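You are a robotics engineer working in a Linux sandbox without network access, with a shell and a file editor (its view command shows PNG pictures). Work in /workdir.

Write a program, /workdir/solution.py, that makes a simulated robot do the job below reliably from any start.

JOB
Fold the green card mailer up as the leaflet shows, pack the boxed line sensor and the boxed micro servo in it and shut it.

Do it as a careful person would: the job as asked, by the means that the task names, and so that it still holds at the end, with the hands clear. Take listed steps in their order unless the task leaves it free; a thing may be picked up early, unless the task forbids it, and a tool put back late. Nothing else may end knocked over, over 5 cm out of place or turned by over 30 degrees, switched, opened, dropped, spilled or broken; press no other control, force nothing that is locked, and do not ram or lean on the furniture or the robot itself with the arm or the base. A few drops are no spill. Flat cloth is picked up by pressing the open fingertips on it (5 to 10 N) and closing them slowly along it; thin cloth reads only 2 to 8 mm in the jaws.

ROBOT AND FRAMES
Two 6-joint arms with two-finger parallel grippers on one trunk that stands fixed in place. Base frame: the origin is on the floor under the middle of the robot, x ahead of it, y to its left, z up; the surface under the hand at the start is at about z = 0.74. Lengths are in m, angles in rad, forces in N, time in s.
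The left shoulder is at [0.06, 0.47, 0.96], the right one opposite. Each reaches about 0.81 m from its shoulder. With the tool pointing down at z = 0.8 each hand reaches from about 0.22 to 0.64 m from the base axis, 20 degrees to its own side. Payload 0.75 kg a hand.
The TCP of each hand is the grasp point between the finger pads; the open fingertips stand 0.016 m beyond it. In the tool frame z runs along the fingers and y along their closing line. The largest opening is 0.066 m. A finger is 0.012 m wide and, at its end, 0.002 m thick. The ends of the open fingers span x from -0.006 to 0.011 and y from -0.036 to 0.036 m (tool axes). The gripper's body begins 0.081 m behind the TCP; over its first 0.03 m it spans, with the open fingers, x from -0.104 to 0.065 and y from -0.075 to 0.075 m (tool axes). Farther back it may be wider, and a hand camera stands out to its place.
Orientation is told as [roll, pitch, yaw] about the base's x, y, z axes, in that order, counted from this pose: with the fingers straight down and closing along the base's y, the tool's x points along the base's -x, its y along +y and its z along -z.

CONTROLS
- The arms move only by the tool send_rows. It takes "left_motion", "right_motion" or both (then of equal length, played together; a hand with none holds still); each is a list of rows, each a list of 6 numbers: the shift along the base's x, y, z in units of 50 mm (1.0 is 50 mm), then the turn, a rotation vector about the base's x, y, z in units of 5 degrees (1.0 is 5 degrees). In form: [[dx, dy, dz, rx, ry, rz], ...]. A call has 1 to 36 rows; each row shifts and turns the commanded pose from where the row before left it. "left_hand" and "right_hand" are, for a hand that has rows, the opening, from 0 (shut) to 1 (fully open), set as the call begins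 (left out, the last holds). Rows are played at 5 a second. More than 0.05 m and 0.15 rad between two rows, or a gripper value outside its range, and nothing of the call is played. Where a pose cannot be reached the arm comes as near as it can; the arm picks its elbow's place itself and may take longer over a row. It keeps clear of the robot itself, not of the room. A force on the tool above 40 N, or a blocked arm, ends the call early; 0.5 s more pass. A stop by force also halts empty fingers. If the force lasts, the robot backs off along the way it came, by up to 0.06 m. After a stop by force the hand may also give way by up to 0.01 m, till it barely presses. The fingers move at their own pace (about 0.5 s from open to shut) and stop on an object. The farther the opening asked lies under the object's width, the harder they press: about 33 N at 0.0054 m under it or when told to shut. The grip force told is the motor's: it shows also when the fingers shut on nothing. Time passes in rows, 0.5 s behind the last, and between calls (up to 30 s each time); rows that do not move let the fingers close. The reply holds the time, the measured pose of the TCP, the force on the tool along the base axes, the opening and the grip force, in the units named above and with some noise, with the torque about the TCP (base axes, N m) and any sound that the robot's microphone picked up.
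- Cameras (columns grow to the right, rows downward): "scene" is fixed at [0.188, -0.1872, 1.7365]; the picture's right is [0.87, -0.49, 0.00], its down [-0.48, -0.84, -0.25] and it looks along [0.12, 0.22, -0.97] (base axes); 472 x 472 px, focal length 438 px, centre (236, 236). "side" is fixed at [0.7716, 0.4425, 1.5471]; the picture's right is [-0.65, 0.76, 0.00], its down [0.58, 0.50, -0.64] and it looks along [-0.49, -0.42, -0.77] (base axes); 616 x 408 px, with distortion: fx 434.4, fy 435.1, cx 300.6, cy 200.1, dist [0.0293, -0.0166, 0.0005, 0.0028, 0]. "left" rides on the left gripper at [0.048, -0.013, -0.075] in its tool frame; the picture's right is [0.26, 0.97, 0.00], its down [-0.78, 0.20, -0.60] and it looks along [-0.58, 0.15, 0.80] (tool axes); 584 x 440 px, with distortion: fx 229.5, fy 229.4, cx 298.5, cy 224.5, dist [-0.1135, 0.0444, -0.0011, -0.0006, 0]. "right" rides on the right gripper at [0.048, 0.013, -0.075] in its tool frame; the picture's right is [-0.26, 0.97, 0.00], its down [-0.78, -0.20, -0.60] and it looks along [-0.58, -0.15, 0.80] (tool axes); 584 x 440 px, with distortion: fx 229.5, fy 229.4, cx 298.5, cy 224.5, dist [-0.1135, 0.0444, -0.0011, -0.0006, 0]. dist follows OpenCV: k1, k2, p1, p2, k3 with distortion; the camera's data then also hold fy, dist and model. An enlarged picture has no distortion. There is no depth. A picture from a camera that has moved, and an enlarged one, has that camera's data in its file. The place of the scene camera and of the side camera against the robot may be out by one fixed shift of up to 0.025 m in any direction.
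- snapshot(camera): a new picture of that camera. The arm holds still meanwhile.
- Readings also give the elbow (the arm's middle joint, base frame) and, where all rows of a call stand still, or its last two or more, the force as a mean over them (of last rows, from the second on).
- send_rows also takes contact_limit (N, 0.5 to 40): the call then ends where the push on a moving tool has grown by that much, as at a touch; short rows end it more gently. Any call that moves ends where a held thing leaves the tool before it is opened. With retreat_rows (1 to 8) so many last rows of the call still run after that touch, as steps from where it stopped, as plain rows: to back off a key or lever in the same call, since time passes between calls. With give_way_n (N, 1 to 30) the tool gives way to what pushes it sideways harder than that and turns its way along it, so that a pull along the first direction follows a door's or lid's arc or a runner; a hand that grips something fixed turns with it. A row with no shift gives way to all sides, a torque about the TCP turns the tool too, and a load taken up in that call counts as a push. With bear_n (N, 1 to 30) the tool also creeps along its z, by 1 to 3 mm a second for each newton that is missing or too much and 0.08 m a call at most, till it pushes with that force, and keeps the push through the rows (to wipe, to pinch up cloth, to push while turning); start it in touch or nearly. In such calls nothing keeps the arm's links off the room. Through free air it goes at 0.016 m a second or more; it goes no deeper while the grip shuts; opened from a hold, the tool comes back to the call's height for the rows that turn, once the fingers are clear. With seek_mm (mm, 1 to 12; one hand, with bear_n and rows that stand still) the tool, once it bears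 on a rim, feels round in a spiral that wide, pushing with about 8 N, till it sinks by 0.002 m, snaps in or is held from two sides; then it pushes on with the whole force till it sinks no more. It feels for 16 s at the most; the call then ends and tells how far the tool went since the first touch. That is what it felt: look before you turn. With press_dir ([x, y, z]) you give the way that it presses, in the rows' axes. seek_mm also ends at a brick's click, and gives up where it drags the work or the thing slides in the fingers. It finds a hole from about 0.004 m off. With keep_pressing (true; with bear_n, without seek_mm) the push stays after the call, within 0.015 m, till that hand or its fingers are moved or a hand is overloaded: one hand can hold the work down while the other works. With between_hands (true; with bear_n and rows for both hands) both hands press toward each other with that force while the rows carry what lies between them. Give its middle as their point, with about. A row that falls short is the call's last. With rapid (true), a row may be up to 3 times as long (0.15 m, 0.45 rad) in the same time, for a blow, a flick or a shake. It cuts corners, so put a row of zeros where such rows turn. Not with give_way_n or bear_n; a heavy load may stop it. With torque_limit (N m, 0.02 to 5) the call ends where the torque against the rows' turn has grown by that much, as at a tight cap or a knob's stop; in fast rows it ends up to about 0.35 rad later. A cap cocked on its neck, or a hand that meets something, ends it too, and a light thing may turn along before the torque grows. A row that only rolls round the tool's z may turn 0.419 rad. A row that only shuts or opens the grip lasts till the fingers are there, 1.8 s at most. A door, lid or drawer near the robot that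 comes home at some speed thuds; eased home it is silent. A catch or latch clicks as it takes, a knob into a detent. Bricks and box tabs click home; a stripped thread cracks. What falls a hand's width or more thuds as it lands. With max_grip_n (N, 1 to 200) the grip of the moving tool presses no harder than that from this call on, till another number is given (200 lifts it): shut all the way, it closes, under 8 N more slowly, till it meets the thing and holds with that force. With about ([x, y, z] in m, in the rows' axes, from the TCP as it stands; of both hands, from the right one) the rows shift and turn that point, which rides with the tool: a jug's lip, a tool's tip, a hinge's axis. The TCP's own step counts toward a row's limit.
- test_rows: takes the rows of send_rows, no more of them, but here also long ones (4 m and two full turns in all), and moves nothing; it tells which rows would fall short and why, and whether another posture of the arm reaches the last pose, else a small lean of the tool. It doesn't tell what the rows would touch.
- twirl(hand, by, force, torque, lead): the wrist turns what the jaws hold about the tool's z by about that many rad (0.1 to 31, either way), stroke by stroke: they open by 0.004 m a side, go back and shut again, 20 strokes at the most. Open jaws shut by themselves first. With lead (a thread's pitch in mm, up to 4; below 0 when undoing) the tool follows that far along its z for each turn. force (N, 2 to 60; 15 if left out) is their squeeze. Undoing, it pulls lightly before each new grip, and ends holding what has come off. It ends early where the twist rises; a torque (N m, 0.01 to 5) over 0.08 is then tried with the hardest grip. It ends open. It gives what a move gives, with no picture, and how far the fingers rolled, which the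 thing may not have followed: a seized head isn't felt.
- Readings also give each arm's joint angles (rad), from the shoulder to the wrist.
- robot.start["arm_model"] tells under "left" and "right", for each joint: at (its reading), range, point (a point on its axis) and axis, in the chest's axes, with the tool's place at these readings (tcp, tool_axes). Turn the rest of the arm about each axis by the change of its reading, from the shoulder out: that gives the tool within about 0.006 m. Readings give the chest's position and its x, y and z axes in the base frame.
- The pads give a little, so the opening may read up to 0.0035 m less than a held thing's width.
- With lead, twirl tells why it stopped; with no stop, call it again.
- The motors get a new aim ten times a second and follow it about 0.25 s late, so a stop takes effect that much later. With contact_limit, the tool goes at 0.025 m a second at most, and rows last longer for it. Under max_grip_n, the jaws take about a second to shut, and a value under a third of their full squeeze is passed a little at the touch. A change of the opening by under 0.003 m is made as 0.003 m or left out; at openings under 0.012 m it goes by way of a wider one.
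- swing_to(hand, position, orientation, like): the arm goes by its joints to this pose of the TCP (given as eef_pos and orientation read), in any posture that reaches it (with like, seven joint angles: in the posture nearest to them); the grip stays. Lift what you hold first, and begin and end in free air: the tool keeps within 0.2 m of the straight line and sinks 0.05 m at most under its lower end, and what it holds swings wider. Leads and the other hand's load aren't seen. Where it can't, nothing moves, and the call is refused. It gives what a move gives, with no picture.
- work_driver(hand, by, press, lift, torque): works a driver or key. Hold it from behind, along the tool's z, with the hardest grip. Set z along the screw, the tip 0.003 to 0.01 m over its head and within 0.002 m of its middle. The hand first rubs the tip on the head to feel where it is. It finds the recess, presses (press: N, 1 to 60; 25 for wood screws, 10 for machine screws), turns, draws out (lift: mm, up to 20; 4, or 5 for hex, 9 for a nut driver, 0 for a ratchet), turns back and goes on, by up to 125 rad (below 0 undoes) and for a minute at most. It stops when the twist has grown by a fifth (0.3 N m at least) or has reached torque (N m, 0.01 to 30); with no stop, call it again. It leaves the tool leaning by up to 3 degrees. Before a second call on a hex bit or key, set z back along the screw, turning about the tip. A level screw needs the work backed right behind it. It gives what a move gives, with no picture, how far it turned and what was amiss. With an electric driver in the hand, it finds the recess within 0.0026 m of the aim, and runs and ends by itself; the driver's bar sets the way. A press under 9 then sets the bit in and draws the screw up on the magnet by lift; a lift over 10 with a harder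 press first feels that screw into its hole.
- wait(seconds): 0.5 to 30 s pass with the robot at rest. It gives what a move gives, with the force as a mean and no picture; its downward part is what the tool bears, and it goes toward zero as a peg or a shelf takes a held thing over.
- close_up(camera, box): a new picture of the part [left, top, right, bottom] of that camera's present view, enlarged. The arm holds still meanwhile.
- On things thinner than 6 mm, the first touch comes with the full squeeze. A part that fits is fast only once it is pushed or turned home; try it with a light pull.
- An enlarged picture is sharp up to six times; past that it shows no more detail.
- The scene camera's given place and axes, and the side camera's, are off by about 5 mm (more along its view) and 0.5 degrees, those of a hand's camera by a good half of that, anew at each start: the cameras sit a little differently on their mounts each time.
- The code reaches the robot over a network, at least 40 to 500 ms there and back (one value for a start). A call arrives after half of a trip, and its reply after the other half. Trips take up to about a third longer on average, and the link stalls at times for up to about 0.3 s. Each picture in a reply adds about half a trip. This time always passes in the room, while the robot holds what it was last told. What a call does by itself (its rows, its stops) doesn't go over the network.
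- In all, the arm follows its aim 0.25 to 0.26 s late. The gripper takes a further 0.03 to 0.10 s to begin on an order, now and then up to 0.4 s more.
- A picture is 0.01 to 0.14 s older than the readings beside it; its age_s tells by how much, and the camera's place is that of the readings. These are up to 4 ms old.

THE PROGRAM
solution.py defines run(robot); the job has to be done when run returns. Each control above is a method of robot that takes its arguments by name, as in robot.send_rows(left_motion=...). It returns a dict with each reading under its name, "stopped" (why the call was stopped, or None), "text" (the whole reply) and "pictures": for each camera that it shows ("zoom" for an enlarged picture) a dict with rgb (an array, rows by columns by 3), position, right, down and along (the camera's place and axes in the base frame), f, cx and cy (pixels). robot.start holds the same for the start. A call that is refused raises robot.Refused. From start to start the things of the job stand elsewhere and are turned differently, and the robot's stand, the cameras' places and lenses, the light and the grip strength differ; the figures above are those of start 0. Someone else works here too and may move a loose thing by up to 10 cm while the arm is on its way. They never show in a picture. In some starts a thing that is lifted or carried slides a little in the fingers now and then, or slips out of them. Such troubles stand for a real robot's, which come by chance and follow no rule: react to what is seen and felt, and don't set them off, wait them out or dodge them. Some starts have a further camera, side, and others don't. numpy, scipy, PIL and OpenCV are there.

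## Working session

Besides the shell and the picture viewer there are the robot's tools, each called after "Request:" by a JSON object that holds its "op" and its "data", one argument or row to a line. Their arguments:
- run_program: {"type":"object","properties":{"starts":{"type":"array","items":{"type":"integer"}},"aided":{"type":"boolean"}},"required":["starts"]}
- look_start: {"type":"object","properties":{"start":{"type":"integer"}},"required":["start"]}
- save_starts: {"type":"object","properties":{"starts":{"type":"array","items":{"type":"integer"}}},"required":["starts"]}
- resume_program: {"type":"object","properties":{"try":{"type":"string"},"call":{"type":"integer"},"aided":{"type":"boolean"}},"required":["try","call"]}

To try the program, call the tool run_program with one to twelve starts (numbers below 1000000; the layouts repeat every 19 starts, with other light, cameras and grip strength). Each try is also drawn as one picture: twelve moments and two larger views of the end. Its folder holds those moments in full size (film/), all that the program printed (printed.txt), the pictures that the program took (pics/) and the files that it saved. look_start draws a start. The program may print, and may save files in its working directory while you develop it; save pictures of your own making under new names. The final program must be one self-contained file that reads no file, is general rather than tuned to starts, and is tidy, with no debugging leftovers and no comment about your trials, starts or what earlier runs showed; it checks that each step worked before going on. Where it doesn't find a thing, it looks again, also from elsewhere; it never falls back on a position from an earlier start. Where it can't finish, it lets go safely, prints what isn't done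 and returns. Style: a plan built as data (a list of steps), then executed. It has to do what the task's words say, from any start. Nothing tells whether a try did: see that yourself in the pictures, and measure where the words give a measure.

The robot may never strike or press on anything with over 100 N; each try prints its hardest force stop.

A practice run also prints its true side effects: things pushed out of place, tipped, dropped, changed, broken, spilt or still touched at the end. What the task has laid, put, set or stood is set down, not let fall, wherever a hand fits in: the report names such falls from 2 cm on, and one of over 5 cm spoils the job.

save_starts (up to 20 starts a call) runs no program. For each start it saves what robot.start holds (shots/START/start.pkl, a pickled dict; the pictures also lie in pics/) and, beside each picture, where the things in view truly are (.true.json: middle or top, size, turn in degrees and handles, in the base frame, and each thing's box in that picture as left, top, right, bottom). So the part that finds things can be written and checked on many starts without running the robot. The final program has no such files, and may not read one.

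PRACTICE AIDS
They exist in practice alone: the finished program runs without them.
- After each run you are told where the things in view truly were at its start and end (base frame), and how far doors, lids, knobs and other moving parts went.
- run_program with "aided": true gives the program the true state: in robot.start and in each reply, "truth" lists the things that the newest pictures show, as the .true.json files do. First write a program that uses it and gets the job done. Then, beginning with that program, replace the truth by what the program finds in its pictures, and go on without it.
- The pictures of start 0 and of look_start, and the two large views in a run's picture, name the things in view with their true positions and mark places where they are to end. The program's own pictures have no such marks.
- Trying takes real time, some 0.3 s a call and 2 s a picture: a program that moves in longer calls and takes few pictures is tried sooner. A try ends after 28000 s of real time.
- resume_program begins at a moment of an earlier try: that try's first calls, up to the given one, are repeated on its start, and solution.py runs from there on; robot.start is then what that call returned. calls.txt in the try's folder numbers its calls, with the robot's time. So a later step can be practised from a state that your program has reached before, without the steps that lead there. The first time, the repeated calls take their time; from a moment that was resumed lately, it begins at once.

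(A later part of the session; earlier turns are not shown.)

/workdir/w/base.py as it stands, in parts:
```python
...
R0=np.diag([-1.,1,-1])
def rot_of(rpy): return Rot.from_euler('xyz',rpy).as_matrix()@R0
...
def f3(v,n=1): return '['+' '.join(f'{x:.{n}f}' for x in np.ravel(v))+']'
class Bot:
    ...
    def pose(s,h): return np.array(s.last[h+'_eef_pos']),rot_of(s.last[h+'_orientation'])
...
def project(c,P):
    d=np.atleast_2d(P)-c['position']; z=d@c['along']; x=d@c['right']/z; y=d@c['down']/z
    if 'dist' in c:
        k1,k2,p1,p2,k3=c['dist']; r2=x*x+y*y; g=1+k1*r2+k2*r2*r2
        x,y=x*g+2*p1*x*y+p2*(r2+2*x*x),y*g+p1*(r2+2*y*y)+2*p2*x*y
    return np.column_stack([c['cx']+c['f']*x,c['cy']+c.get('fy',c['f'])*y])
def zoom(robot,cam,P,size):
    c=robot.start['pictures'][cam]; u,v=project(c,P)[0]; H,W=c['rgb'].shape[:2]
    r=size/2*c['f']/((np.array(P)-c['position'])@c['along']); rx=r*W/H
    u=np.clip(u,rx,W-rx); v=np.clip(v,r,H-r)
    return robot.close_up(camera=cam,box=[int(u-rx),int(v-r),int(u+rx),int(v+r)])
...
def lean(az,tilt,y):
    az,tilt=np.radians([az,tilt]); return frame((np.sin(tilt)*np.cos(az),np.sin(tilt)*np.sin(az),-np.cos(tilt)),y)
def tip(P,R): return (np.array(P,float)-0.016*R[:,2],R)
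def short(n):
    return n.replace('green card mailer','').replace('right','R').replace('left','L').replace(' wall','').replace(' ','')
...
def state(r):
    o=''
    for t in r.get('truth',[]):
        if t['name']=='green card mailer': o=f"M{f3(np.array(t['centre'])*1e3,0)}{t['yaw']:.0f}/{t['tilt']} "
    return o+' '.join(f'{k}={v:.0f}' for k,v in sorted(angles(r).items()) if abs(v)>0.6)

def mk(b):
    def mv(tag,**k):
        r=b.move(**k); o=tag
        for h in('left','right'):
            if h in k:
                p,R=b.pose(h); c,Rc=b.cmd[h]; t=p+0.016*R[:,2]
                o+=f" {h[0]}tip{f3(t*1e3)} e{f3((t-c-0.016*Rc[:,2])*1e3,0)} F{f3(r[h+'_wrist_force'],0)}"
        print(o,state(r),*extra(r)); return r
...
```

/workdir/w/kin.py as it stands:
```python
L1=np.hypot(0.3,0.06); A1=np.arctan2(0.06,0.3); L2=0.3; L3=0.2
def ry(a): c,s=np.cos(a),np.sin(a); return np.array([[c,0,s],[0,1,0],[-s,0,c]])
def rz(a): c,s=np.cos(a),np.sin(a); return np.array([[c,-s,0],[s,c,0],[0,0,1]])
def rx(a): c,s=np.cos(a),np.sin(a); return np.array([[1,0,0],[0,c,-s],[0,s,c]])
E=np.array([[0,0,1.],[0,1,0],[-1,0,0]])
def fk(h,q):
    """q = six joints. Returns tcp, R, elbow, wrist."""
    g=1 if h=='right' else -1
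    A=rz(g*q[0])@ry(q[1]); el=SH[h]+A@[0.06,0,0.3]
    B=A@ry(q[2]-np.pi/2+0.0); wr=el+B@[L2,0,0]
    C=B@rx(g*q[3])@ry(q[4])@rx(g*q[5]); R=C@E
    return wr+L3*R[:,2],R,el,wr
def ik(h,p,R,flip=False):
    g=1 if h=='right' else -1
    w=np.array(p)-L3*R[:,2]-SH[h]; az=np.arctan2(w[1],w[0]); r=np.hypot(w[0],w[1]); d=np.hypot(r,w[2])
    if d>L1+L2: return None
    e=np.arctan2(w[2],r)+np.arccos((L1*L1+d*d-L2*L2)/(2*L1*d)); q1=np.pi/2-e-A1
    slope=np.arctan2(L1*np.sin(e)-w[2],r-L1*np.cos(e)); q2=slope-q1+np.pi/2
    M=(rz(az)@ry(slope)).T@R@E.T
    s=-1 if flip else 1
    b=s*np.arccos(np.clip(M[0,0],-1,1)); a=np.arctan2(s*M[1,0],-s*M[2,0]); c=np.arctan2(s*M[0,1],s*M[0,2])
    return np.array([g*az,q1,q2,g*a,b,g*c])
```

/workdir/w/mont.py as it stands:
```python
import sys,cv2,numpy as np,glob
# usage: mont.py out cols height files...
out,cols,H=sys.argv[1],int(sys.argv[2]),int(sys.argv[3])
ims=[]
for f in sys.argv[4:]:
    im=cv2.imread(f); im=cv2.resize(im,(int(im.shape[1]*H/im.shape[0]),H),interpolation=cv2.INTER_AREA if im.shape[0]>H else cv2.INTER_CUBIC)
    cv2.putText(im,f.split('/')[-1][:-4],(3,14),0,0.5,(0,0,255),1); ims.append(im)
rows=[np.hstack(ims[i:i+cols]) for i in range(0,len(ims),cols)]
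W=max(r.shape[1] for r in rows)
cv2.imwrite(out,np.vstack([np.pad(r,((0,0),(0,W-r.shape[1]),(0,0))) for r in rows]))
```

Request:
{"op": "run_program", "data": {
  "starts": [0],
  "aided": true
}}

```text
start 0: the program ran to its end; ended at 25 s after 17 calls; force stops 0; side effects: post box is still touched; picture: runs/006_start0/film.png
truly, at the start (base frame, m): green card mailer middle [0.332, -0.052, 0.741], turned -90.0 degrees; boxed line sensor middle [0.369, -0.335, 0.748], turned -106.0 degrees; green card mailer inside top [0.336, -0.052, 0.743], turned -90.0 degrees; boxed micro servo middle [0.408, 0.312, 0.748], turned -118.0 degrees; green card mailer right inner wall middle [0.333, -0.24, 0.741], turned to 0.0 degrees (shut 90.0, open 0.0); green card mailer right lid wing middle [0.498, -0.155, 0.741], turned to 0.0 degrees (shut 90.0, open 0.0); green card mailer right back ear middle [0.415, -0.165, 0.741], turned to 0.0 degrees (shut 90.0, open 0.0); green card mailer right wall top middle [0.333, -0.208, 0.741], turned to 0.0 degrees (shut 90.0, open 0.0); green card mailer right outer wall middle [0.332, -0.175, 0.741], turned to -0.0 degrees (shut 90.0, open 0.0); green card mailer left front ear middle [0.25, 0.062, 0.741], turned to -0.0 degrees (shut 90.0, open 0.0); green card mailer left outer wall middle [0.332, 0.071, 0.741], turned to -0.0 degrees (shut 90.0, open 0.0); green card mailer left wall top middle [0.332, 0.104, 0.741], turned to 0.0 degrees (shut 90.0, open 0.0); green card mailer left inner wall middle [0.332, 0.136, 0.741], turned to 0.0 degrees (shut 90.0, open 0.0); green card mailer front wall middle [0.249, -0.052, 0.741], turned to 0.0 degrees (shut 90.0, open 0.0); green card mailer left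 back ear middle [0.414, 0.062, 0.741], turned to 0.0 degrees (shut 90.0, open 0.0); green card mailer lid middle [0.498, -0.051, 0.741], turned to -0.0 degrees (shut 90.0, open 0.0)
truly, at the end (base frame, m): green card mailer middle [0.336, -0.057, 0.741], turned -89.0 degrees; boxed line sensor middle [0.369, -0.335, 0.748], turned -106.0 degrees; green card mailer inside top [0.34, -0.057, 0.743], turned -89.0 degrees; boxed micro servo middle [0.408, 0.312, 0.748], turned -118.0 degrees; green card mailer left outer wall middle [0.335, 0.066, 0.742], turned to 0.0 degrees (shut 90.0, open 0.0); green card mailer left wall top middle [0.334, 0.098, 0.742], turned to -0.0 degrees (shut 90.0, open 0.0); green card mailer right inner wall middle [0.338, -0.245, 0.742], turned to 0.0 degrees (shut 90.0, open 0.0); green card mailer left front ear middle [0.253, 0.055, 0.742], turned to 0.0 degrees (shut 90.0, open 0.0); green card mailer right wall top middle [0.338, -0.213, 0.742], turned to -0.0 degrees (shut 90.0, open 0.0); green card mailer left back ear middle [0.417, 0.057, 0.742], turned to 0.0 degrees (shut 90.0, open 0.0); green card mailer front wall middle [0.253, -0.058, 0.742], turned to 0.1 degrees (shut 90.0, open 0.0); green card mailer left inner wall middle [0.334, 0.131, 0.742], turned to -0.0 degrees (shut 90.0, open 0.0); green card mailer right outer wall middle [0.338, -0.18, 0.742], turned to 0.1 degrees (shut 90.0, open 0.0); green card mailer back wall middle [0.42, -0.056, 0.741], turned to 0.0 degrees (shut 90.0, open 0.0); green card mailer right front ear middle [0.255, -0.172, 0.742], turned to 0.2 degrees (shut 90.0, open 0.0); green card mailer right back ear middle [0.42, -0.17, 0.742], turned to 0.0 degrees (shut 90.0, open 0.0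)
truly, parts that move: green card mailer right inner wall turns from 90 (shut) to 0 (open) degrees: 0 at the start, 0 to 0 on the way, 0 at the end; green card mailer right lid wing turns from 90 (shut) to 0 (open) degrees: 0 at the start, 0 to 0 on the way, 0 at the end; green card mailer right back ear turns from 90 (shut) to 0 (open) degrees: 0 at the start, 0 to 0 on the way, 0 at the end; green card mailer right wall top turns from 90 (shut) to 0 (open) degrees: 0 at the start, 0 to 0 on the way, -0 at the end; green card mailer right outer wall turns from 90 (shut) to 0 (open) degrees: -0 at the start, -0 to 0.1 on the way, 0.1 at the end; green card mailer left front ear turns from 90 (shut) to 0 (open) degrees: -0 at the start, -0 to -0 on the way, 0 at the end; green card mailer left outer wall turns from 90 (shut) to 0 (open) degrees: -0 at the start, -0 to -0 on the way, 0 at the end; green card mailer left wall top turns from 90 (shut) to 0 (open) degrees: 0 at the start, 0 to 0 on the way, -0 at the end
pre ltip[326.8 0.4 805.2] e[-5 0 5] F[0 -0 1] rtip[321.6 -279.0 806.6] e[2 1 7] F[-0 1 2] M[332 -52 741]-90/0 
dn ltip[331.7 -1.3 753.0] e[-0 -1 16] F[-4 6 15] rtip[317.5 -280.7 743.0] e[-2 -1 8] F[-1 -0 4] M[335 -57 741]-89/0 
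-0.275 0.741 rtip[317.5 -279.9 743.8] e[-2 -5 3] F[1 -2 -2] M[336 -57 741]-89/0 
-0.268 0.742 rtip[317.9 -279.4 743.8] e[-2 -11 2] F[-2 -7 2] M[336 -57 741]-89/0 
-0.26 0.743 rtip[318.2 -278.6 743.7] e[-2 -19 1] F[-6 -17 9] M[336 -57 741]-89/0 
-0.256 0.755 rtip[315.6 -260.9 755.6] e[-4 -5 1] F[-0 -0 -2] M[336 -57 741]-89/0 
-0.235 0.765 rtip[315.5 -239.7 764.7] e[-5 -5 -0] F[1 -1 -3] M[336 -57 741]-89/0 
-0.2 0.78 rtip[315.5 -205.6 778.5] e[-5 -6 -1] F[1 -2 -3] M[336 -57 741]-89/0 
-0.17 0.79 rtip[317.2 -175.3 788.6] e[-3 -5 -1] F[-1 -2 -2] M[336 -57 741]-89/0 
-0.14 0.795 rtip[317.6 -143.5 797.7] e[-2 -4 3] F[-2 -2 2] M[336 -57 741]-89/0 
-0.11 0.795 rtip[317.4 -113.8 797.2] e[-3 -4 2] F[-2 -2 1] M[336 -57 741]-89/0 
-0.17 0.795 rtip[316.8 -171.1 795.3] e[-3 -1 0] F[2 3 -1] M[336 -57 741]-89/0 
-0.27 0.8 rtip[318.5 -268.1 802.2] e[-1 2 2] F[2 1 -2] M[336 -57 741]-89/0 
real 82.32681250572205
```

```bash
cd /workdir; python3 - <<'EOF'
import cv2,numpy as np,glob
f=sorted(glob.glob('runs/006_start0/pics/*zoom.png'))
a=cv2.resize(cv2.imread(f[0])[60:240,130:370],None,fx=3,fy=3,interpolation=cv2.INTER_CUBIC)
b=cv2.resize(cv2.imread('runs/004_start0/pics/004_zoom.png')[90:270,180:420],None,fx=3,fy=3,interpolation=cv2.INTER_CUBIC)
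cv2.imwrite('w/m.png',((np.hstack([a,b])/255.)**0.6*255).astype('u1'))
EOF
```

```text
(no output)
```

View /workdir/w/m.png

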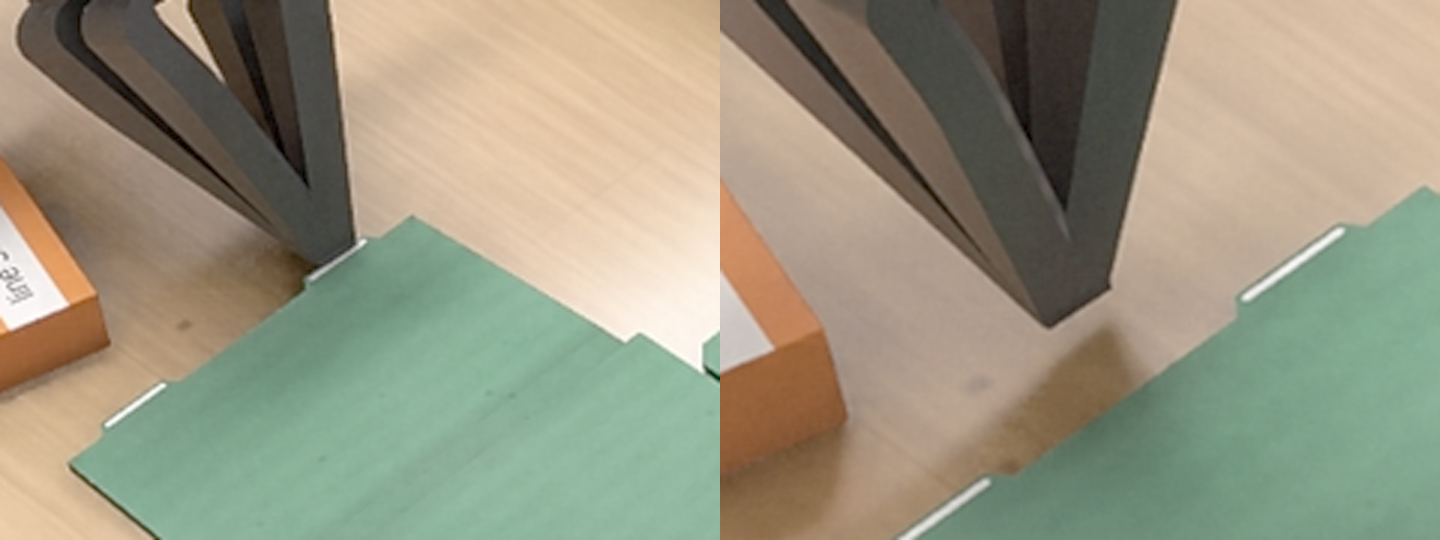

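```bash
cd /workdir; cat runs/004_start0/calls.txt | head -12; cat > w/e3.py <<'EOF'
def run(robot):
    b=Bot(robot); t0=time.time(); mv=mk(b)
    import os; print(os.getcwd(), os.path.exists('/workdir/w/base.py'), list(robot.start['pictures']), 'arm_model' in robot.start)
    R1=lean(75,12,(-0.0,1,0))
    b.cmd['right']=tip((0.333,-0.258,0.755),R1)
    RR=lean(85,45,(-0.0,1,0))
    for y,z in [(-0.258,0.757),(-0.235,0.762),(-0.2,0.78),(-0.17,0.795),(-0.14,0.795),(-0.17,0.795),(-0.27,0.80)]:
        mv(f'{y} {z}',right=[tip((0.333,y,z),RR)],speed=0.012)
    print('real',time.time()-t0)
EOF
cat w/base.py w/e3.py > solution.py
```

```text
1 3.5 s send_rows
2 6.2 s send_rows
3 6.5 s close_up
4 6.9 s snapshot
5 8.7 s send_rows
6 9.0 s close_up
7 10.2 s send_rows
8 11.6 s send_rows
9 12.9 s send_rows
10 13.2 s close_up
11 15.0 s send_rows
12 17.2 s send_rows
```

Request:
{"op": "resume_program", "data": {
  "try": "004_start0",
  "call": 8,
  "aided": true
}}

```text
start 0: the program ran to its end; ended at 23 s after 7 calls; force stops 0; side effects: post box is still touched; picture: runs/007_start0/film.png
truly, at the start (base frame, m): green card mailer middle [0.332, -0.052, 0.741], turned -90.0 degrees; boxed line sensor middle [0.369, -0.335, 0.748], turned -106.0 degrees; green card mailer inside top [0.336, -0.052, 0.743], turned -90.0 degrees; boxed micro servo middle [0.408, 0.312, 0.748], turned -118.0 degrees; green card mailer right inner wall middle [0.333, -0.24, 0.741], turned to 0.0 degrees (shut 90.0, open 0.0); green card mailer right lid wing middle [0.498, -0.155, 0.741], turned to 0.0 degrees (shut 90.0, open 0.0); green card mailer right back ear middle [0.415, -0.165, 0.741], turned to 0.0 degrees (shut 90.0, open 0.0); green card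 mailer right wall top middle [0.333, -0.208, 0.741], turned to 0.0 degrees (shut 90.0, open 0.0); green card mailer right outer wall middle [0.332, -0.175, 0.741], turned to -0.0 degrees (shut 90.0, open 0.0); green card mailer left front ear middle [0.25, 0.062, 0.741], turned to -0.0 degrees (shut 90.0, open 0.0); green card mailer left outer wall middle [0.332, 0.071, 0.741], turned to -0.0 degrees (shut 90.0, open 0.0); green card mailer left wall top middle [0.332, 0.104, 0.741], turned to 0.0 degrees (shut 90.0, open 0.0); green card mailer left inner wall middle [0.332, 0.136, 0.741], turned to 0.0 degrees (shut 90.0, open 0.0); green card mailer front wall middle [0.249, -0.052, 0.741], turned to 0.0 degrees (shut 90.0, open 0.0); green card mailer left back ear middle [0.414, 0.062, 0.741], turned to 0.0 degrees (shut 90.0, open 0.0); green card mailer lid middle [0.498, -0.051, 0.741], turned to -0.0 degrees (shut 90.0, open 0.0)
truly, at the end (base frame, m): green card mailer middle [0.335, -0.053, 0.741], turned -89.0 degrees; boxed line sensor middle [0.369, -0.335, 0.748], turned -106.0 degrees; green card mailer inside top [0.339, -0.053, 0.743], turned -89.0 degrees; boxed micro servo middle [0.408, 0.312, 0.748], turned -118.0 degrees; green card mailer right inner wall middle [0.337, -0.241, 0.742], turned to 0.4 degrees (shut 90.0, open 0.0); green card mailer front wall middle [0.252, -0.054, 0.742], turned to 0.1 degrees (shut 90.0, open 0.0); green card mailer left outer wall middle [0.334, 0.07, 0.742], turned to 0.1 degrees (shut 90.0, open 0.0); green card mailer back wall middle [0.419, -0.052, 0.741], turned to 0.0 degrees (shut 90.0, open 0.0); green card mailer right wall top middle [0.337, -0.209, 0.742], turned to 0.4 degrees (shut 90.0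, open 0.0); green card mailer left front ear middle [0.252, 0.06, 0.742], turned to 0.0 degrees (shut 90.0, open 0.0); green card mailer right outer wall middle [0.336, -0.176, 0.741], turned to 0.0 degrees (shut 90.0, open 0.0); green card mailer left back ear middle [0.416, 0.061, 0.742], turned to 0.0 degrees (shut 90.0, open 0.0); green card mailer left wall top middle [0.333, 0.103, 0.742], turned to -0.0 degrees (shut 90.0, open 0.0); green card mailer right front ear middle [0.254, -0.167, 0.742], turned to 0.0 degrees (shut 90.0, open 0.0); green card mailer left inner wall middle [0.333, 0.135, 0.742], turned to -0.0 degrees (shut 90.0, open 0.0); green card mailer right back ear middle [0.418, -0.166, 0.742], turned to 0.0 degrees (shut 90.0, open 0.0)
truly, parts that move: green card mailer right inner wall turns from 90 (shut) to 0 (open) degrees: 0 at the start, 0 to 1.6 on the way, 0.4 at the end; green card mailer right lid wing turns from 90 (shut) to 0 (open) degrees: 0 at the start, 0 to 0 on the way, 0 at the end; green card mailer right back ear turns from 90 (shut) to 0 (open) degrees: 0 at the start, 0 to 0 on the way, 0 at the end; green card mailer right wall top turns from 90 (shut) to 0 (open) degrees: 0 at the start, 0 to 1.9 on the way, 0.4 at the end; green card mailer right outer wall turns from 90 (shut) to 0 (open) degrees: -0 at the start, -0 to 3.1 on the way, 0 at the end; green card mailer left front ear turns from 90 (shut) to 0 (open) degrees: -0 at the start, -0 to -0 on the way, 0 at the end; green card mailer left outer wall turns from 90 (shut) to 0 (open) degrees: -0 at the start, -0 to 0.1 on the way, 0.1 at the end; green card mailer left wall top turns from 90 (shut) to 0 (open) degrees: 0 at the start, 0 to 0 on the way,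 -0 at the end
/workdir/runs/007_start0 True [] True
-0.258 0.757 rtip[334.0 -257.3 764.9] e[1 1 8] F[2 1 2] M[335 -52 741]-89/0 
-0.235 0.762 rtip[326.9 -239.1 764.4] e[-6 -4 2] F[-1 -0 -1] M[335 -52 741]-89/0 
-0.2 0.78 rtip[326.7 -205.0 778.5] e[-6 -5 -2] F[-1 -1 -2] M[335 -53 741]-89/0 
-0.17 0.795 rtip[328.5 -175.1 792.4] e[-5 -5 -3] F[0 -0 -2] M[335 -53 741]-89/0 
-0.14 0.795 rtip[330.5 -142.6 798.5] e[-2 -3 3] F[-1 -1 2] M[335 -53 741]-89/0 
-0.17 0.795 rtip[329.3 -168.2 793.8] e[-4 2 -1] F[4 2 -3] M[335 -53 741]-89/0 
-0.27 0.8 rtip[330.9 -269.3 804.1] e[-2 1 4] F[4 0 -3] M[335 -53 741]-89/0 
real 35.40827298164368
```

```bash
cd /workdir
cat > w/t.py <<'EOF'
exec(open('w/base.py').read()); exec(open('w/kin.py').read())
for run in ('006_start0','007_start0'):
  prev=None
  for l in open(f'runs/{run}/log.jsonl'):
    d=json.loads(l); h='right'
    qc=ik(h,*map(np.array,d['cmd'][h])); qm=np.delete(d['r'][h+'_joint angles'],2)
    qp=ik(h,np.array(d['r'][h+'_eef_pos']),rot_of(d['r'][h+'_orientation']))
    if prev is not None: print('dq',f3((qc-prev)*1e3,0).ljust(34),'err',f3((qp-qc)*1e3,0).ljust(28),'jr-ik',f3((qm-qp)*1e3,0))
    prev=qc
EOF
python3 w/t.py
```

```text
dq [0 257 -14 357 -47 -428]           err [-2 -35 20 -10 2 22]         jr-ik [0 2 -2 -1 -1 0]
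dq [19 -23 -1 -20 -4 45]              err [-13 -18 20 2 -1 6]          jr-ik [-0 3 -1 2 0 -2]
dq [26 -2 -7 11 -7 16]                err [-32 -19 26 -7 -2 -3]        jr-ik [1 2 -1 -1 1 3]
dq [29 -1 -9 12 -8 19]                err [-51 -21 35 -16 -7 0]        jr-ik [-0 2 -1 0 -0 -2]
dq [14 -46 1 -60 -3 86]               err [-7 -13 21 3 -5 6]           jr-ik [0 2 -2 -0 2 -0]
dq [72 -27 -26 -24 -21 107]           err [-5 -11 21 4 -5 4]           jr-ik [-1 1 -2 -3 1 2]
dq [111 -28 -58 -61 -35 186]          err [-4 -9 22 5 -7 4]            jr-ik [1 2 -3 -2 -0 2]
dq [85 -4 -62 -65 -28 156]            err [-3 -8 17 -6 -8 13]          jr-ik [0 2 -2 2 -0 -4]
dq [76 20 -71 -58 -26 136]            err [3 -20 20 4 -14 6]           jr-ik [-0 3 -3 -2 2 2]
dq [67 40 -79 -51 -25 117]            err [5 -19 21 -3 -15 15]         jr-ik [-0 2 -1 4 0 -6]
dq [-143 -76 149 77 55 -217]          err [10 -11 12 -1 -14 16]        jr-ik [1 4 -2 -2 2 2]
dq [-318 -105 166 -100 133 -205]      err [11 -12 7 8 -8 17]           jr-ik [0 2 -1 0 1 -1]
dq [82 -13 -19 45 -24 45]             err [-5 -20 25 -5 -3 11]         jr-ik [0 2 -2 -1 0 -2]
dq [117 -51 -38 8 -47 133]            err [-2 -10 27 11 -6 -3]         jr-ik [0 2 -2 0 1 2]
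dq [92 -32 -48 -16 -44 125]           err [-1 -7 21 6 -9 6]            jr-ik [1 2 -1 0 -0 -0]
dq [83 27 -61 30 -41 53]              err [4 -22 22 23 -12 -14]        jr-ik [1 1 -3 -4 0 4]
dq [-83 -27 61 -30 41 -53]            err [17 -4 13 37 -15 -8]         jr-ik [-0 1 0 -1 -1 -1]
dq [-335 -76 130 -234 138 -92]        err [5 -21 16 14 -4 12]          jr-ik [1 3 -3 1 0 0]
```

```bash
cd /workdir; cat > w/e3.py <<'EOF'
def run(robot):
    b=Bot(robot); t0=time.time(); mv=mk(b)
    R1=lean(75,12,(-0.0,1,0))
    b.cmd['right']=tip((0.333,-0.260,0.745),R1)
    def arc(a,r=0.05): a=np.radians(a); return tip((0.333,-0.207-r*np.cos(a),0.743+r*np.sin(a)),R1)
    for a in (20,40,60,80,100,120,140):
        mv(f'{a}',right=[arc(a-10),arc(a)],speed=0.012)
    zoom(robot,'side',(0.333,-0.18,0.77),0.25)
    mv('off',right=[arc(140,0.09)],speed=0.03)
    r=robot.wait(seconds=3); print(state(r))
    print('real',time.time()-t0)
EOF
cat w/base.py w/e3.py > solution.py
```

```text
(no output)
```

Request:
{"op": "resume_program", "data": {
  "try": "004_start0",
  "call": 7,
  "aided": true
}}

```text
start 0: the program crashed; ended at 18 s after 7 calls; force stops 0; side effects: post box is still touched; picture: runs/008_start0/film.png
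truly, at the start (base frame, m): green card mailer middle [0.332, -0.052, 0.741], turned -90.0 degrees; boxed line sensor middle [0.369, -0.335, 0.748], turned -106.0 degrees; green card mailer inside top [0.336, -0.052, 0.743], turned -90.0 degrees; boxed micro servo middle [0.408, 0.312, 0.748], turned -118.0 degrees; green card mailer right inner wall middle [0.333, -0.24, 0.741], turned to 0.0 degrees (shut 90.0, open 0.0); green card mailer right lid wing middle [0.498, -0.155, 0.741], turned to 0.0 degrees (shut 90.0, open 0.0); green card mailer right back ear middle [0.415, -0.165, 0.741], turned to 0.0 degrees (shut 90.0, open 0.0); green card mailer right wall top middle [0.333, -0.208, 0.741], turned to 0.0 degrees (shut 90.0, open 0.0); green card mailer right outer wall middle [0.332, -0.175, 0.741], turned to -0.0 degrees (shut 90.0, open 0.0); green card mailer left front ear middle [0.25, 0.062, 0.741], turned to -0.0 degrees (shut 90.0, open 0.0); green card mailer left outer wall middle [0.332, 0.071, 0.741], turned to -0.0 degrees (shut 90.0, open 0.0); green card mailer left wall top middle [0.332, 0.104, 0.741], turned to 0.0 degrees (shut 90.0, open 0.0); green card mailer left inner wall middle [0.332, 0.136, 0.741], turned to 0.0 degrees (shut 90.0, open 0.0); green card mailer front wall middle [0.249, -0.052, 0.741], turned to 0.0 degrees (shut 90.0, open 0.0); green card mailer left back ear middle [0.414, 0.062, 0.741], turned to 0.0 degrees (shut 90.0, open 0.0); green card mailer lid middle [0.498, -0.051, 0.741], turned to -0.0 degrees (shut 90.0, open 0.0)
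truly, at the end (base frame, m): green card mailer middle [0.334, -0.054, 0.741], turned -90.0 degrees; boxed line sensor middle [0.369, -0.335, 0.748], turned -106.0 degrees; green card mailer inside top [0.338, -0.054, 0.743], turned -90.0 degrees; boxed micro servo middle [0.408, 0.312, 0.748], turned -118.0 degrees; green card mailer right outer wall middle [0.335, -0.177, 0.742], turned to 0.6 degrees (shut 90.0, open 0.0); green card mailer right wall top middle [0.335, -0.21, 0.742], turned to -0.5 degrees (shut 90.0, open 0.0); green card mailer right inner wall middle [0.336, -0.242, 0.742], turned to -0.4 degrees (shut 90.0, open 0.0); green card mailer front wall middle [0.251, -0.054, 0.742], turned to 0.1 degrees (shut 90.0, open 0.0); green card mailer right front ear middle [0.253, -0.168, 0.742], turned to 0.0 degrees (shut 90.0, open 0.0); green card mailer left outer wall middle [0.333, 0.069, 0.742], turned to 0.1 degrees (shut 90.0, open 0.0); green card mailer back wall middle [0.418, -0.053, 0.741], turned to 0.0 degrees (shut 90.0, open 0.0); green card mailer right back ear middle [0.417, -0.167, 0.742], turned to 0.0 degrees (shut 90.0, open 0.0); green card mailer left front ear middle [0.251, 0.059, 0.742], turned to 0.0 degrees (shut 90.0, open 0.0); green card mailer left back ear middle [0.416, 0.06, 0.742], turned to 0.0 degrees (shut 90.0, open 0.0); green card mailer left wall top middle [0.333, 0.102, 0.742], turned to -0.0 degrees (shut 90.0, open 0.0); green card mailer left inner wall middle [0.333, 0.134, 0.742], turned to -0.0 degrees (shut 90.0, open 0.0)
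truly, parts that move: green card mailer right inner wall turns from 90 (shut) to 0 (open) degrees: 0 at the start, -0.4 to 3.6 on the way, -0.4 at the end; green card mailer right lid wing turns from 90 (shut) to 0 (open) degrees: 0 at the start, 0 to 0 on the way, 0 at the end; green card mailer right back ear turns from 90 (shut) to 0 (open) degrees: 0 at the start, 0 to 0 on the way, 0 at the end; green card mailer right wall top turns from 90 (shut) to 0 (open) degrees: 0 at the start, -0.5 to 3.9 on the way, -0.5 at the end; green card mailer right outer wall turns from 90 (shut) to 0 (open) degrees: -0 at the start, -0 to 3 on the way, 0.6 at the end; green card mailer left front ear turns from 90 (shut) to 0 (open) degrees: -0 at the start, -0 to -0 on the way, 0 at the end; green card mailer left outer wall turns from 90 (shut) to 0 (open) degrees: -0 at the start, -0 to 0.1 on the way, 0.1 at the end; green card mailer left wall top turns from 90 (shut) to 0 (open) degrees: 0 at the start, 0 to 0 on the way, -0 at the end
20 rtip[327.0 -268.9 756.5] e[-6 -15 -4] F[-1 -5 -2] M[333 -54 741]-90/0 Rinner=4 Router=3 Rtop=4
40 rtip[327.9 -251.7 773.9] e[-5 -6 -1] F[-1 0 -2] M[334 -53 741]-90/0 
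60 rtip[328.2 -239.6 785.1] e[-5 -8 -1] F[-0 -1 -2] M[334 -53 741]-90/0 
80 rtip[328.8 -222.1 792.9] e[-4 -6 1] F[-1 -1 -2] M[334 -54 741]-90/0 
100 rtip[331.8 -204.6 796.5] e[-1 -6 4] F[-1 -2 1] M[334 -54 741]-90/0 
120 rtip[330.5 -187.0 789.7] e[-2 -5 3] F[-2 -3 1] M[334 -54 741]-90/0 
140 rtip[329.5 -173.8 778.3] e[-3 -5 3] F[-1 -3 1] M[334 -54 741]-90/0 
Traceback (most recent call last):
  File "solution.py", line 82, in run
    zoom(robot,'side',(0.333,-0.18,0.77),0.25)
    ~~~~^^^^^^^^^^^^^^^^^^^^^^^^^^^^^^^^^^^^^^
  File "solution.py", line 47, in zoom
    c=robot.start['pictures'][cam]; u,v=project(c,P)[0]; H,W=c['rgb'].shape[:2]
      ~~~~~~~~~~~~~~~~~~~~~~~^^^^^
KeyError: 'side'
```

```bash
cd /workdir; cat > w/t.py <<'EOF'
exec(open('w/base.py').read())
import glob,collections
acc=collections.defaultdict(list)
for s in range(19):
    T={}
    for f in glob.glob(f'shots/{s}/pics/*.true.json'):
        for t in json.load(open(f))['things']: T[short(t['name'])]=t
    M=T['']; a=np.radians(M['yaw']+90); c=np.array(M['centre'][:2])
    rot=lambda a:np.array([[np.cos(a),np.sin(a)],[-np.sin(a),np.cos(a)]])
    num=0;den=0
    for k,t in T.items():
        if 'pivot' in t:
            p=rot(a)@(np.array(t['centre'][:2])-c)
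            if k in('Linner','Rinner','Ltop','Rtop','Louter','Router'): num+=-p[0]*p[1]; den+=p[1]**2
            if k in('lid','tuckflap','back','front'): num+=p[1]*p[0]; den+=p[0]**2
    a+=num/den
    for k,t in T.items():
        if 'pivot' in t:
            acc[k].append(np.concatenate([rot(a)@(np.array(x[:2])-c) for x in(t['pivot'],t['centre'],t.get('handles',[t['centre']])[0])])*1e3)
for k in sorted(acc): print(k,len(acc[k]),f3(np.mean(acc[k],0)))
EOF
python3 w/t.py
cat > w/e4.py <<'EOF'
def run(robot):
    b=Bot(robot); mv=mk(b); t0=time.time()
    mv('park',left=[((0.33,0.36,1.0),R0)],right=[((0.33,-0.36,1.0),R0)],speed=0.04)
    M=[t for t in robot.start['truth'] if t['name']=='green card mailer'][0]
    c=np.array(M['centre'])
    for u in (-0.05,0.08,0.21):
        for v in (-0.14,0,0.14):
            if u>0.2 and v: v*=0.5
            zoom(robot,'scene',c+[u,v,0],0.18)
    robot.snapshot(camera='scene')
    print('real',time.time()-t0)
    for h in('left','right'): robot.snapshot(camera=h)
    for g in (1,0.5,0.2,0):
        mv('g',left=[b.cmd['left']],right=[b.cmd['right']],left_hand=g,right_hand=g,settle=2)
        print(b.last['left_grip_width'],b.last['right_grip_width'])
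        for h in('left','right'): robot.close_up(camera=h,box=[190,100,410,266])
EOF
cat w/base.py w/e4.py > solution.py
```

```text
Lbackear 16 [84.1 90.0 82.1 113.8 78.4 132.0]
Lfrontear 13 [-84.2 90.0 -82.1 113.9 -78.0 132.1]
Linner 18 [0.1 159.2 0.0 188.3 0.0 209.5]
Llidwing 7 [163.7 81.9 165.9 103.7 176.7 124.1]
Louter 19 [0.1 93.4 -0.1 123.1 -0.1 123.1]
Ltop 19 [0.2 152.4 0.0 156.0 0.0 156.0]
Rbackear 16 [84.2 -89.7 82.3 -113.5 78.4 -131.8]
Rfrontear 14 [-84.2 -89.7 -82.0 -113.4 -78.3 -131.6]
Rinner 17 [0.1 -159.1 -0.1 -188.0 0.1 -209.2]
Rlidwing 12 [163.7 -81.8 166.0 -103.6 176.8 -123.9]
Router 19 [-0.1 -93.2 -0.1 -122.9 -0.1 -122.9]
Rtop 19 [-0.0 -152.2 -0.1 -155.8 -0.1 -155.8]
back 17 [54.1 0.0 83.6 0.2 83.6 0.2]
front 7 [-54.0 0.1 -83.2 0.0 -83.2 0.0]
lid 12 [113.0 -0.1 165.4 0.2 165.4 0.2]
tuckflap 3 [217.4 -0.1 243.5 -0.1 261.9 0.1]
```

Request:
{"op": "run_program", "data": {
  "starts": [7],
  "aided": true
}}

```text
start 7: the program ran to its end; ended at 15 s after 25 calls; force stops 0; side effects: none; picture: runs/009_start7/film.png
truly, at the start (base frame, m): green card mailer middle [0.355, 0.01, 0.741], turned -90.0 degrees; boxed line sensor middle [0.456, -0.285, 0.748], turned -122.0 degrees; green card mailer inside top [0.359, 0.01, 0.743], turned -90.0 degrees; boxed micro servo middle [0.414, 0.328, 0.748], turned -103.0 degrees; green card mailer left outer wall middle [0.355, 0.133, 0.741], turned to -0.0 degrees (shut 90.0, open 0.0); green card mailer left wall top middle [0.355, 0.166, 0.741], turned to 0.0 degrees (shut 90.0, open 0.0); green card mailer left front ear middle [0.273, 0.124, 0.741], turned to -0.0 degrees (shut 90.0, open 0.0); green card mailer left inner wall middle [0.355, 0.199, 0.741], turned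 to 0.0 degrees (shut 90.0, open 0.0); green card mailer left back ear middle [0.437, 0.124, 0.741], turned to 0.0 degrees (shut 90.0, open 0.0); green card mailer right wall top middle [0.355, -0.145, 0.741], turned to 0.0 degrees (shut 90.0, open 0.0); green card mailer right outer wall middle [0.355, -0.113, 0.741], turned to -0.0 degrees (shut 90.0, open 0.0); green card mailer right inner wall middle [0.355, -0.178, 0.741], turned to 0.0 degrees (shut 90.0, open 0.0); green card mailer right front ear middle [0.273, -0.103, 0.741], turned to -0.0 degrees (shut 90.0, open 0.0); green card mailer front wall middle [0.272, 0.01, 0.741], turned to 0.0 degrees (shut 90.0, open 0.0); green card mailer right back ear middle [0.438, -0.103, 0.741], turned to 0.0 degrees (shut 90.0, open 0.0); green card mailer back wall middle [0.439, 0.01, 0.741], turned to -0.0 degrees (shut 90.0, open 0.0)
truly, at the end (base frame, m): green card mailer middle [0.355, 0.01, 0.741], turned -90.0 degrees; boxed line sensor middle [0.456, -0.285, 0.748], turned -122.0 degrees; green card mailer inside top [0.359, 0.01, 0.743], turned -90.0 degrees; boxed micro servo middle [0.414, 0.328, 0.748], turned -103.0 degrees; green card mailer left inner wall middle [0.355, 0.199, 0.741], turned to 0.0 degrees (shut 90.0, open 0.0); green card mailer right inner wall middle [0.355, -0.178, 0.741], turned to 0.0 degrees (shut 90.0, open 0.0); green card mailer left wall top middle [0.355, 0.166, 0.741], turned to 0.0 degrees (shut 90.0, open 0.0); green card mailer right wall top middle [0.355, -0.145, 0.741], turned to 0.0 degrees (shut 90.0, open 0.0); green card mailer left outer wall middle [0.355, 0.133, 0.741], turned to -0.0 degrees (shut 90.0, open 0.0); green card mailer left front ear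 middle [0.273, 0.124, 0.741], turned to -0.0 degrees (shut 90.0, open 0.0); green card mailer right outer wall middle [0.355, -0.113, 0.741], turned to -0.0 degrees (shut 90.0, open 0.0); green card mailer right front ear middle [0.273, -0.103, 0.741], turned to -0.0 degrees (shut 90.0, open 0.0); green card mailer left back ear middle [0.437, 0.124, 0.741], turned to 0.0 degrees (shut 90.0, open 0.0); green card mailer right back ear middle [0.438, -0.103, 0.741], turned to 0.0 degrees (shut 90.0, open 0.0); green card mailer left lid wing middle [0.521, 0.114, 0.741], turned to 0.0 degrees (shut 90.0, open 0.0); green card mailer right lid wing middle [0.521, -0.093, 0.741], turned to 0.0 degrees (shut 90.0, open 0.0)
truly, parts that move: green card mailer left outer wall turns from 90 (shut) to 0 (open) degrees: -0 at the start, -0 to -0 on the way, -0 at the end; green card mailer left wall top turns from 90 (shut) to 0 (open) degrees: 0 at the start, 0 to 0 on the way, 0 at the end; green card mailer left front ear turns from 90 (shut) to 0 (open) degrees: -0 at the start, -0 to -0 on the way, -0 at the end; green card mailer left inner wall turns from 90 (shut) to 0 (open) degrees: 0 at the start, 0 to 0 on the way, 0 at the end; green card mailer left back ear turns from 90 (shut) to 0 (open) degrees: 0 at the start, 0 to 0 on the way, 0 at the end; green card mailer right wall top turns from 90 (shut) to 0 (open) degrees: 0 at the start, 0 to 0 on the way, 0 at the end; green card mailer right outer wall turns from 90 (shut) to 0 (open) degrees: -0 at the start, -0 to -0 on the way, -0 at the end; green card mailer right inner wall turns from 90 (shut) to 0 (open) degrees: 0 at the start, 0 to 0 on the way, 0 at the end
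park ltip[329.3 357.5 988.3] e[-1 -3 4] F[3 -2 1] rtip[328.3 -358.1 987.9] e[-2 2 4] F[2 1 1] M[355 10 741]-90/0 
real 18.340808629989624
g ltip[328.5 358.0 988.2] e[-2 -2 4] F[3 -1 1] rtip[327.5 -358.5 987.7] e[-2 2 4] F[1 1 1] M[355 10 741]-90/0 
0.0661 0.0661
g ltip[328.5 357.9 988.3] e[-2 -2 4] F[3 -2 0] rtip[327.7 -358.5 987.8] e[-2 1 4] F[1 1 0] M[355 10 741]-90/0 
0.033 0.033
g ltip[328.4 358.2 988.2] e[-2 -2 4] F[2 -1 0] rtip[327.6 -358.6 987.7] e[-2 1 4] F[3 2 0] M[355 10 741]-90/0 
0.0129 0.0129
g ltip[328.3 358.4 988.2] e[-2 -2 4] F[2 -1 0] rtip[327.4 -358.7 987.7] e[-3 1 4] F[2 1 -0] M[355 10 741]-90/0 
0.0 0.0
```

```bash
cd /workdir; cat >> w/base.py <<'EOF'
def load(f):
    c=json.load(open(f[:-4]+'.json')); c={k:(np.array(v) if isinstance(v,list) else v) for k,v in c.items()}
    c['rgb']=cv2.imread(f)[:,:,::-1].copy(); return c
EOF
cat > w/t.py <<'EOF'
exec(open('w/base.py').read())
import glob
from scipy.optimize import least_squares
fs=sorted(glob.glob('runs/009_start7/pics/*zoom.png'))
res=0.25
U,V=np.meshgrid(np.arange(300,-140,-res),np.arange(250,-250,-res),indexing='ij')
P=np.stack([0.355+U/1e3,0.0105+V/1e3,0*U+0.7425],-1).reshape(-1,3)
acc=np.zeros(U.shape+(3,)); ws=np.zeros(U.shape)
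for f in fs[:9]:
    c=load(f); uv=project(c,P).reshape(U.shape+(2,)).astype('f4')-0.5
    w=np.clip(np.minimum(np.minimum(uv[...,0],471-uv[...,0]),np.minimum(uv[...,1],471-uv[...,1])),0,None)**2
    acc+=cv2.remap(c['rgb'],uv[...,0],uv[...,1],cv2.INTER_CUBIC)*w[...,None]; ws+=w
im=(acc/np.maximum(ws,1e-6)[...,None]).astype('u1')
cv2.imwrite('w/rect.png',im[:,:,::-1])
m=(im[...,1].astype(int)>im[...,0].astype(int)+8).astype('u1')
n,lab,st,_=cv2.connectedComponentsWithStats(m); m=(lab==1+np.argmax(st[1:,4])).astype('u1')
cs,hi=cv2.findContours(m,cv2.RETR_CCOMP,cv2.CHAIN_APPROX_NONE)
for c in cs:
    if cv2.contourArea(c)<300: continue
    a=cv2.approxPolyDP(c,2.0,True)[:,0]
    print(' '.join(f'({300-y*res:.1f},{250-x*res:.1f})' for x,y in a)); print()
cv2.imwrite('w/m.png',cv2.resize(im[:,:,::-1],None,fx=0.6,fy=0.6,interpolation=cv2.INTER_AREA))
EOF
python3 w/t.py; python3 w/mont.py w/m2.png 4 330 $(ls runs/009_start7/pics/*zoom.png | tail -8)
```

```text
(35.2,231.8) (32.2,231.5) (35.0,231.0) (34.8,230.2) (33.0,230.0) (19.2,230.2) (18.8,230.8) (19.5,231.8) (18.8,231.8) (15.8,228.8) (-1.5,228.8) (-2.5,222.0) (-45.0,228.8) (-49.8,228.8) (-52.8,166.5) (-53.8,165.5) (-57.0,165.2) (-57.2,111.0) (-55.8,106.2) (-56.8,103.0) (-58.0,102.8) (-59.2,103.8) (-59.0,147.5) (-63.2,152.2) (-96.8,152.2) (-111.5,126.2) (-112.8,103.8) (-114.2,103.0) (-115.0,101.5) (-115.0,23.5) (-109.8,21.8) (-105.5,17.5) (-104.0,12.8) (-105.5,6.2) (-109.2,2.5) (-115.0,0.5) (-114.8,-79.0) (-112.8,-80.2) (-111.5,-102.8) (-97.2,-128.2) (-63.2,-128.5) (-59.0,-123.5) (-59.2,-80.0) (-58.8,-79.2) (-56.5,-79.8) (-55.8,-82.2) (-57.2,-87.2) (-57.5,-140.5) (-57.0,-142.0) (-53.0,-142.5) (-53.2,-149.5) (-50.2,-203.8) (-49.8,-205.0) (-48.2,-205.2) (-41.2,-205.0) (-38.8,-207.8) (-33.2,-207.8) (-37.8,-207.8) (-38.2,-207.0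) (-37.5,-206.2) (-22.5,-206.5) (-22.5,-207.5) (-24.5,-207.8) (-21.8,-208.0) (-18.5,-205.0) (15.8,-205.0) (18.5,-208.0) (20.0,-207.8) (18.8,-207.0) (20.2,-206.2) (34.0,-206.2) (35.0,-208.0) (37.8,-205.0) (46.8,-204.8) (49.8,-153.2) (49.8,-142.8) (50.5,-142.0) (54.0,-141.8) (54.2,-88.0) (52.8,-82.5) (54.0,-79.2) (55.5,-79.0) (56.2,-79.8) (56.0,-124.0) (60.0,-128.2) (93.2,-128.5) (94.2,-127.8) (108.0,-103.5) (109.8,-79.8) (112.8,-77.8) (112.8,-72.0) (113.5,-71.2) (115.2,-71.8) (116.2,-78.8) (120.0,-87.2) (126.8,-96.2) (135.8,-104.8) (154.0,-117.5) (159.2,-120.5) (192.2,-120.5) (210.5,-71.5) (216.2,-71.5) (217.8,-70.0) (217.8,-66.5) (218.5,-65.8) (247.0,-66.0) (256.0,-64.2) (264.0,-58.8) (268.2,-52.2) (270.0,-44.0) (270.0,67.5) (268.2,76.0) (263.5,83.0) (256.2,87.8) (249.8,89.2) (218.2,89.5) (217.8,93.5) (216.5,94.8) (210.8,95.0) (193.5,142.5) (192.2,144.2) (160.0,144.2) (147.5,137.0) (135.0,127.8) (126.0,119.0) (120.2,111.2) (116.2,102.5) (115.2,95.2) (113.5,94.8) (112.8,101.8) (109.8,103.8) (108.2,127.0) (94.2,151.8) (61.0,152.2) (56.2,148.2) (56.2,103.5) (55.8,102.8) (54.2,102.8) (53.0,105.8) (54.2,111.0) (54.2,164.8) (53.8,165.5) (50.0,166.0) (47.0,228.0) (46.5,228.8) (37.5,229.0)

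(-18.5,-73.2) (-19.0,-77.8) (-41.5,-77.2) (-41.5,-73.5) (-40.8,-72.8)

(-18.2,100.5) (-18.5,97.0) (-19.2,96.5) (-41.0,96.8) (-41.5,97.5) (-41.0,101.5) (-19.0,101.5)

(38.5,-73.2) (38.5,-77.0) (37.8,-77.8) (16.2,-77.8) (15.2,-76.5) (16.0,-72.8)

(38.8,100.5) (38.5,97.0) (37.8,96.5) (16.8,96.5) (15.5,97.2) (15.5,101.0) (16.2,101.5) (37.8,101.5)
```

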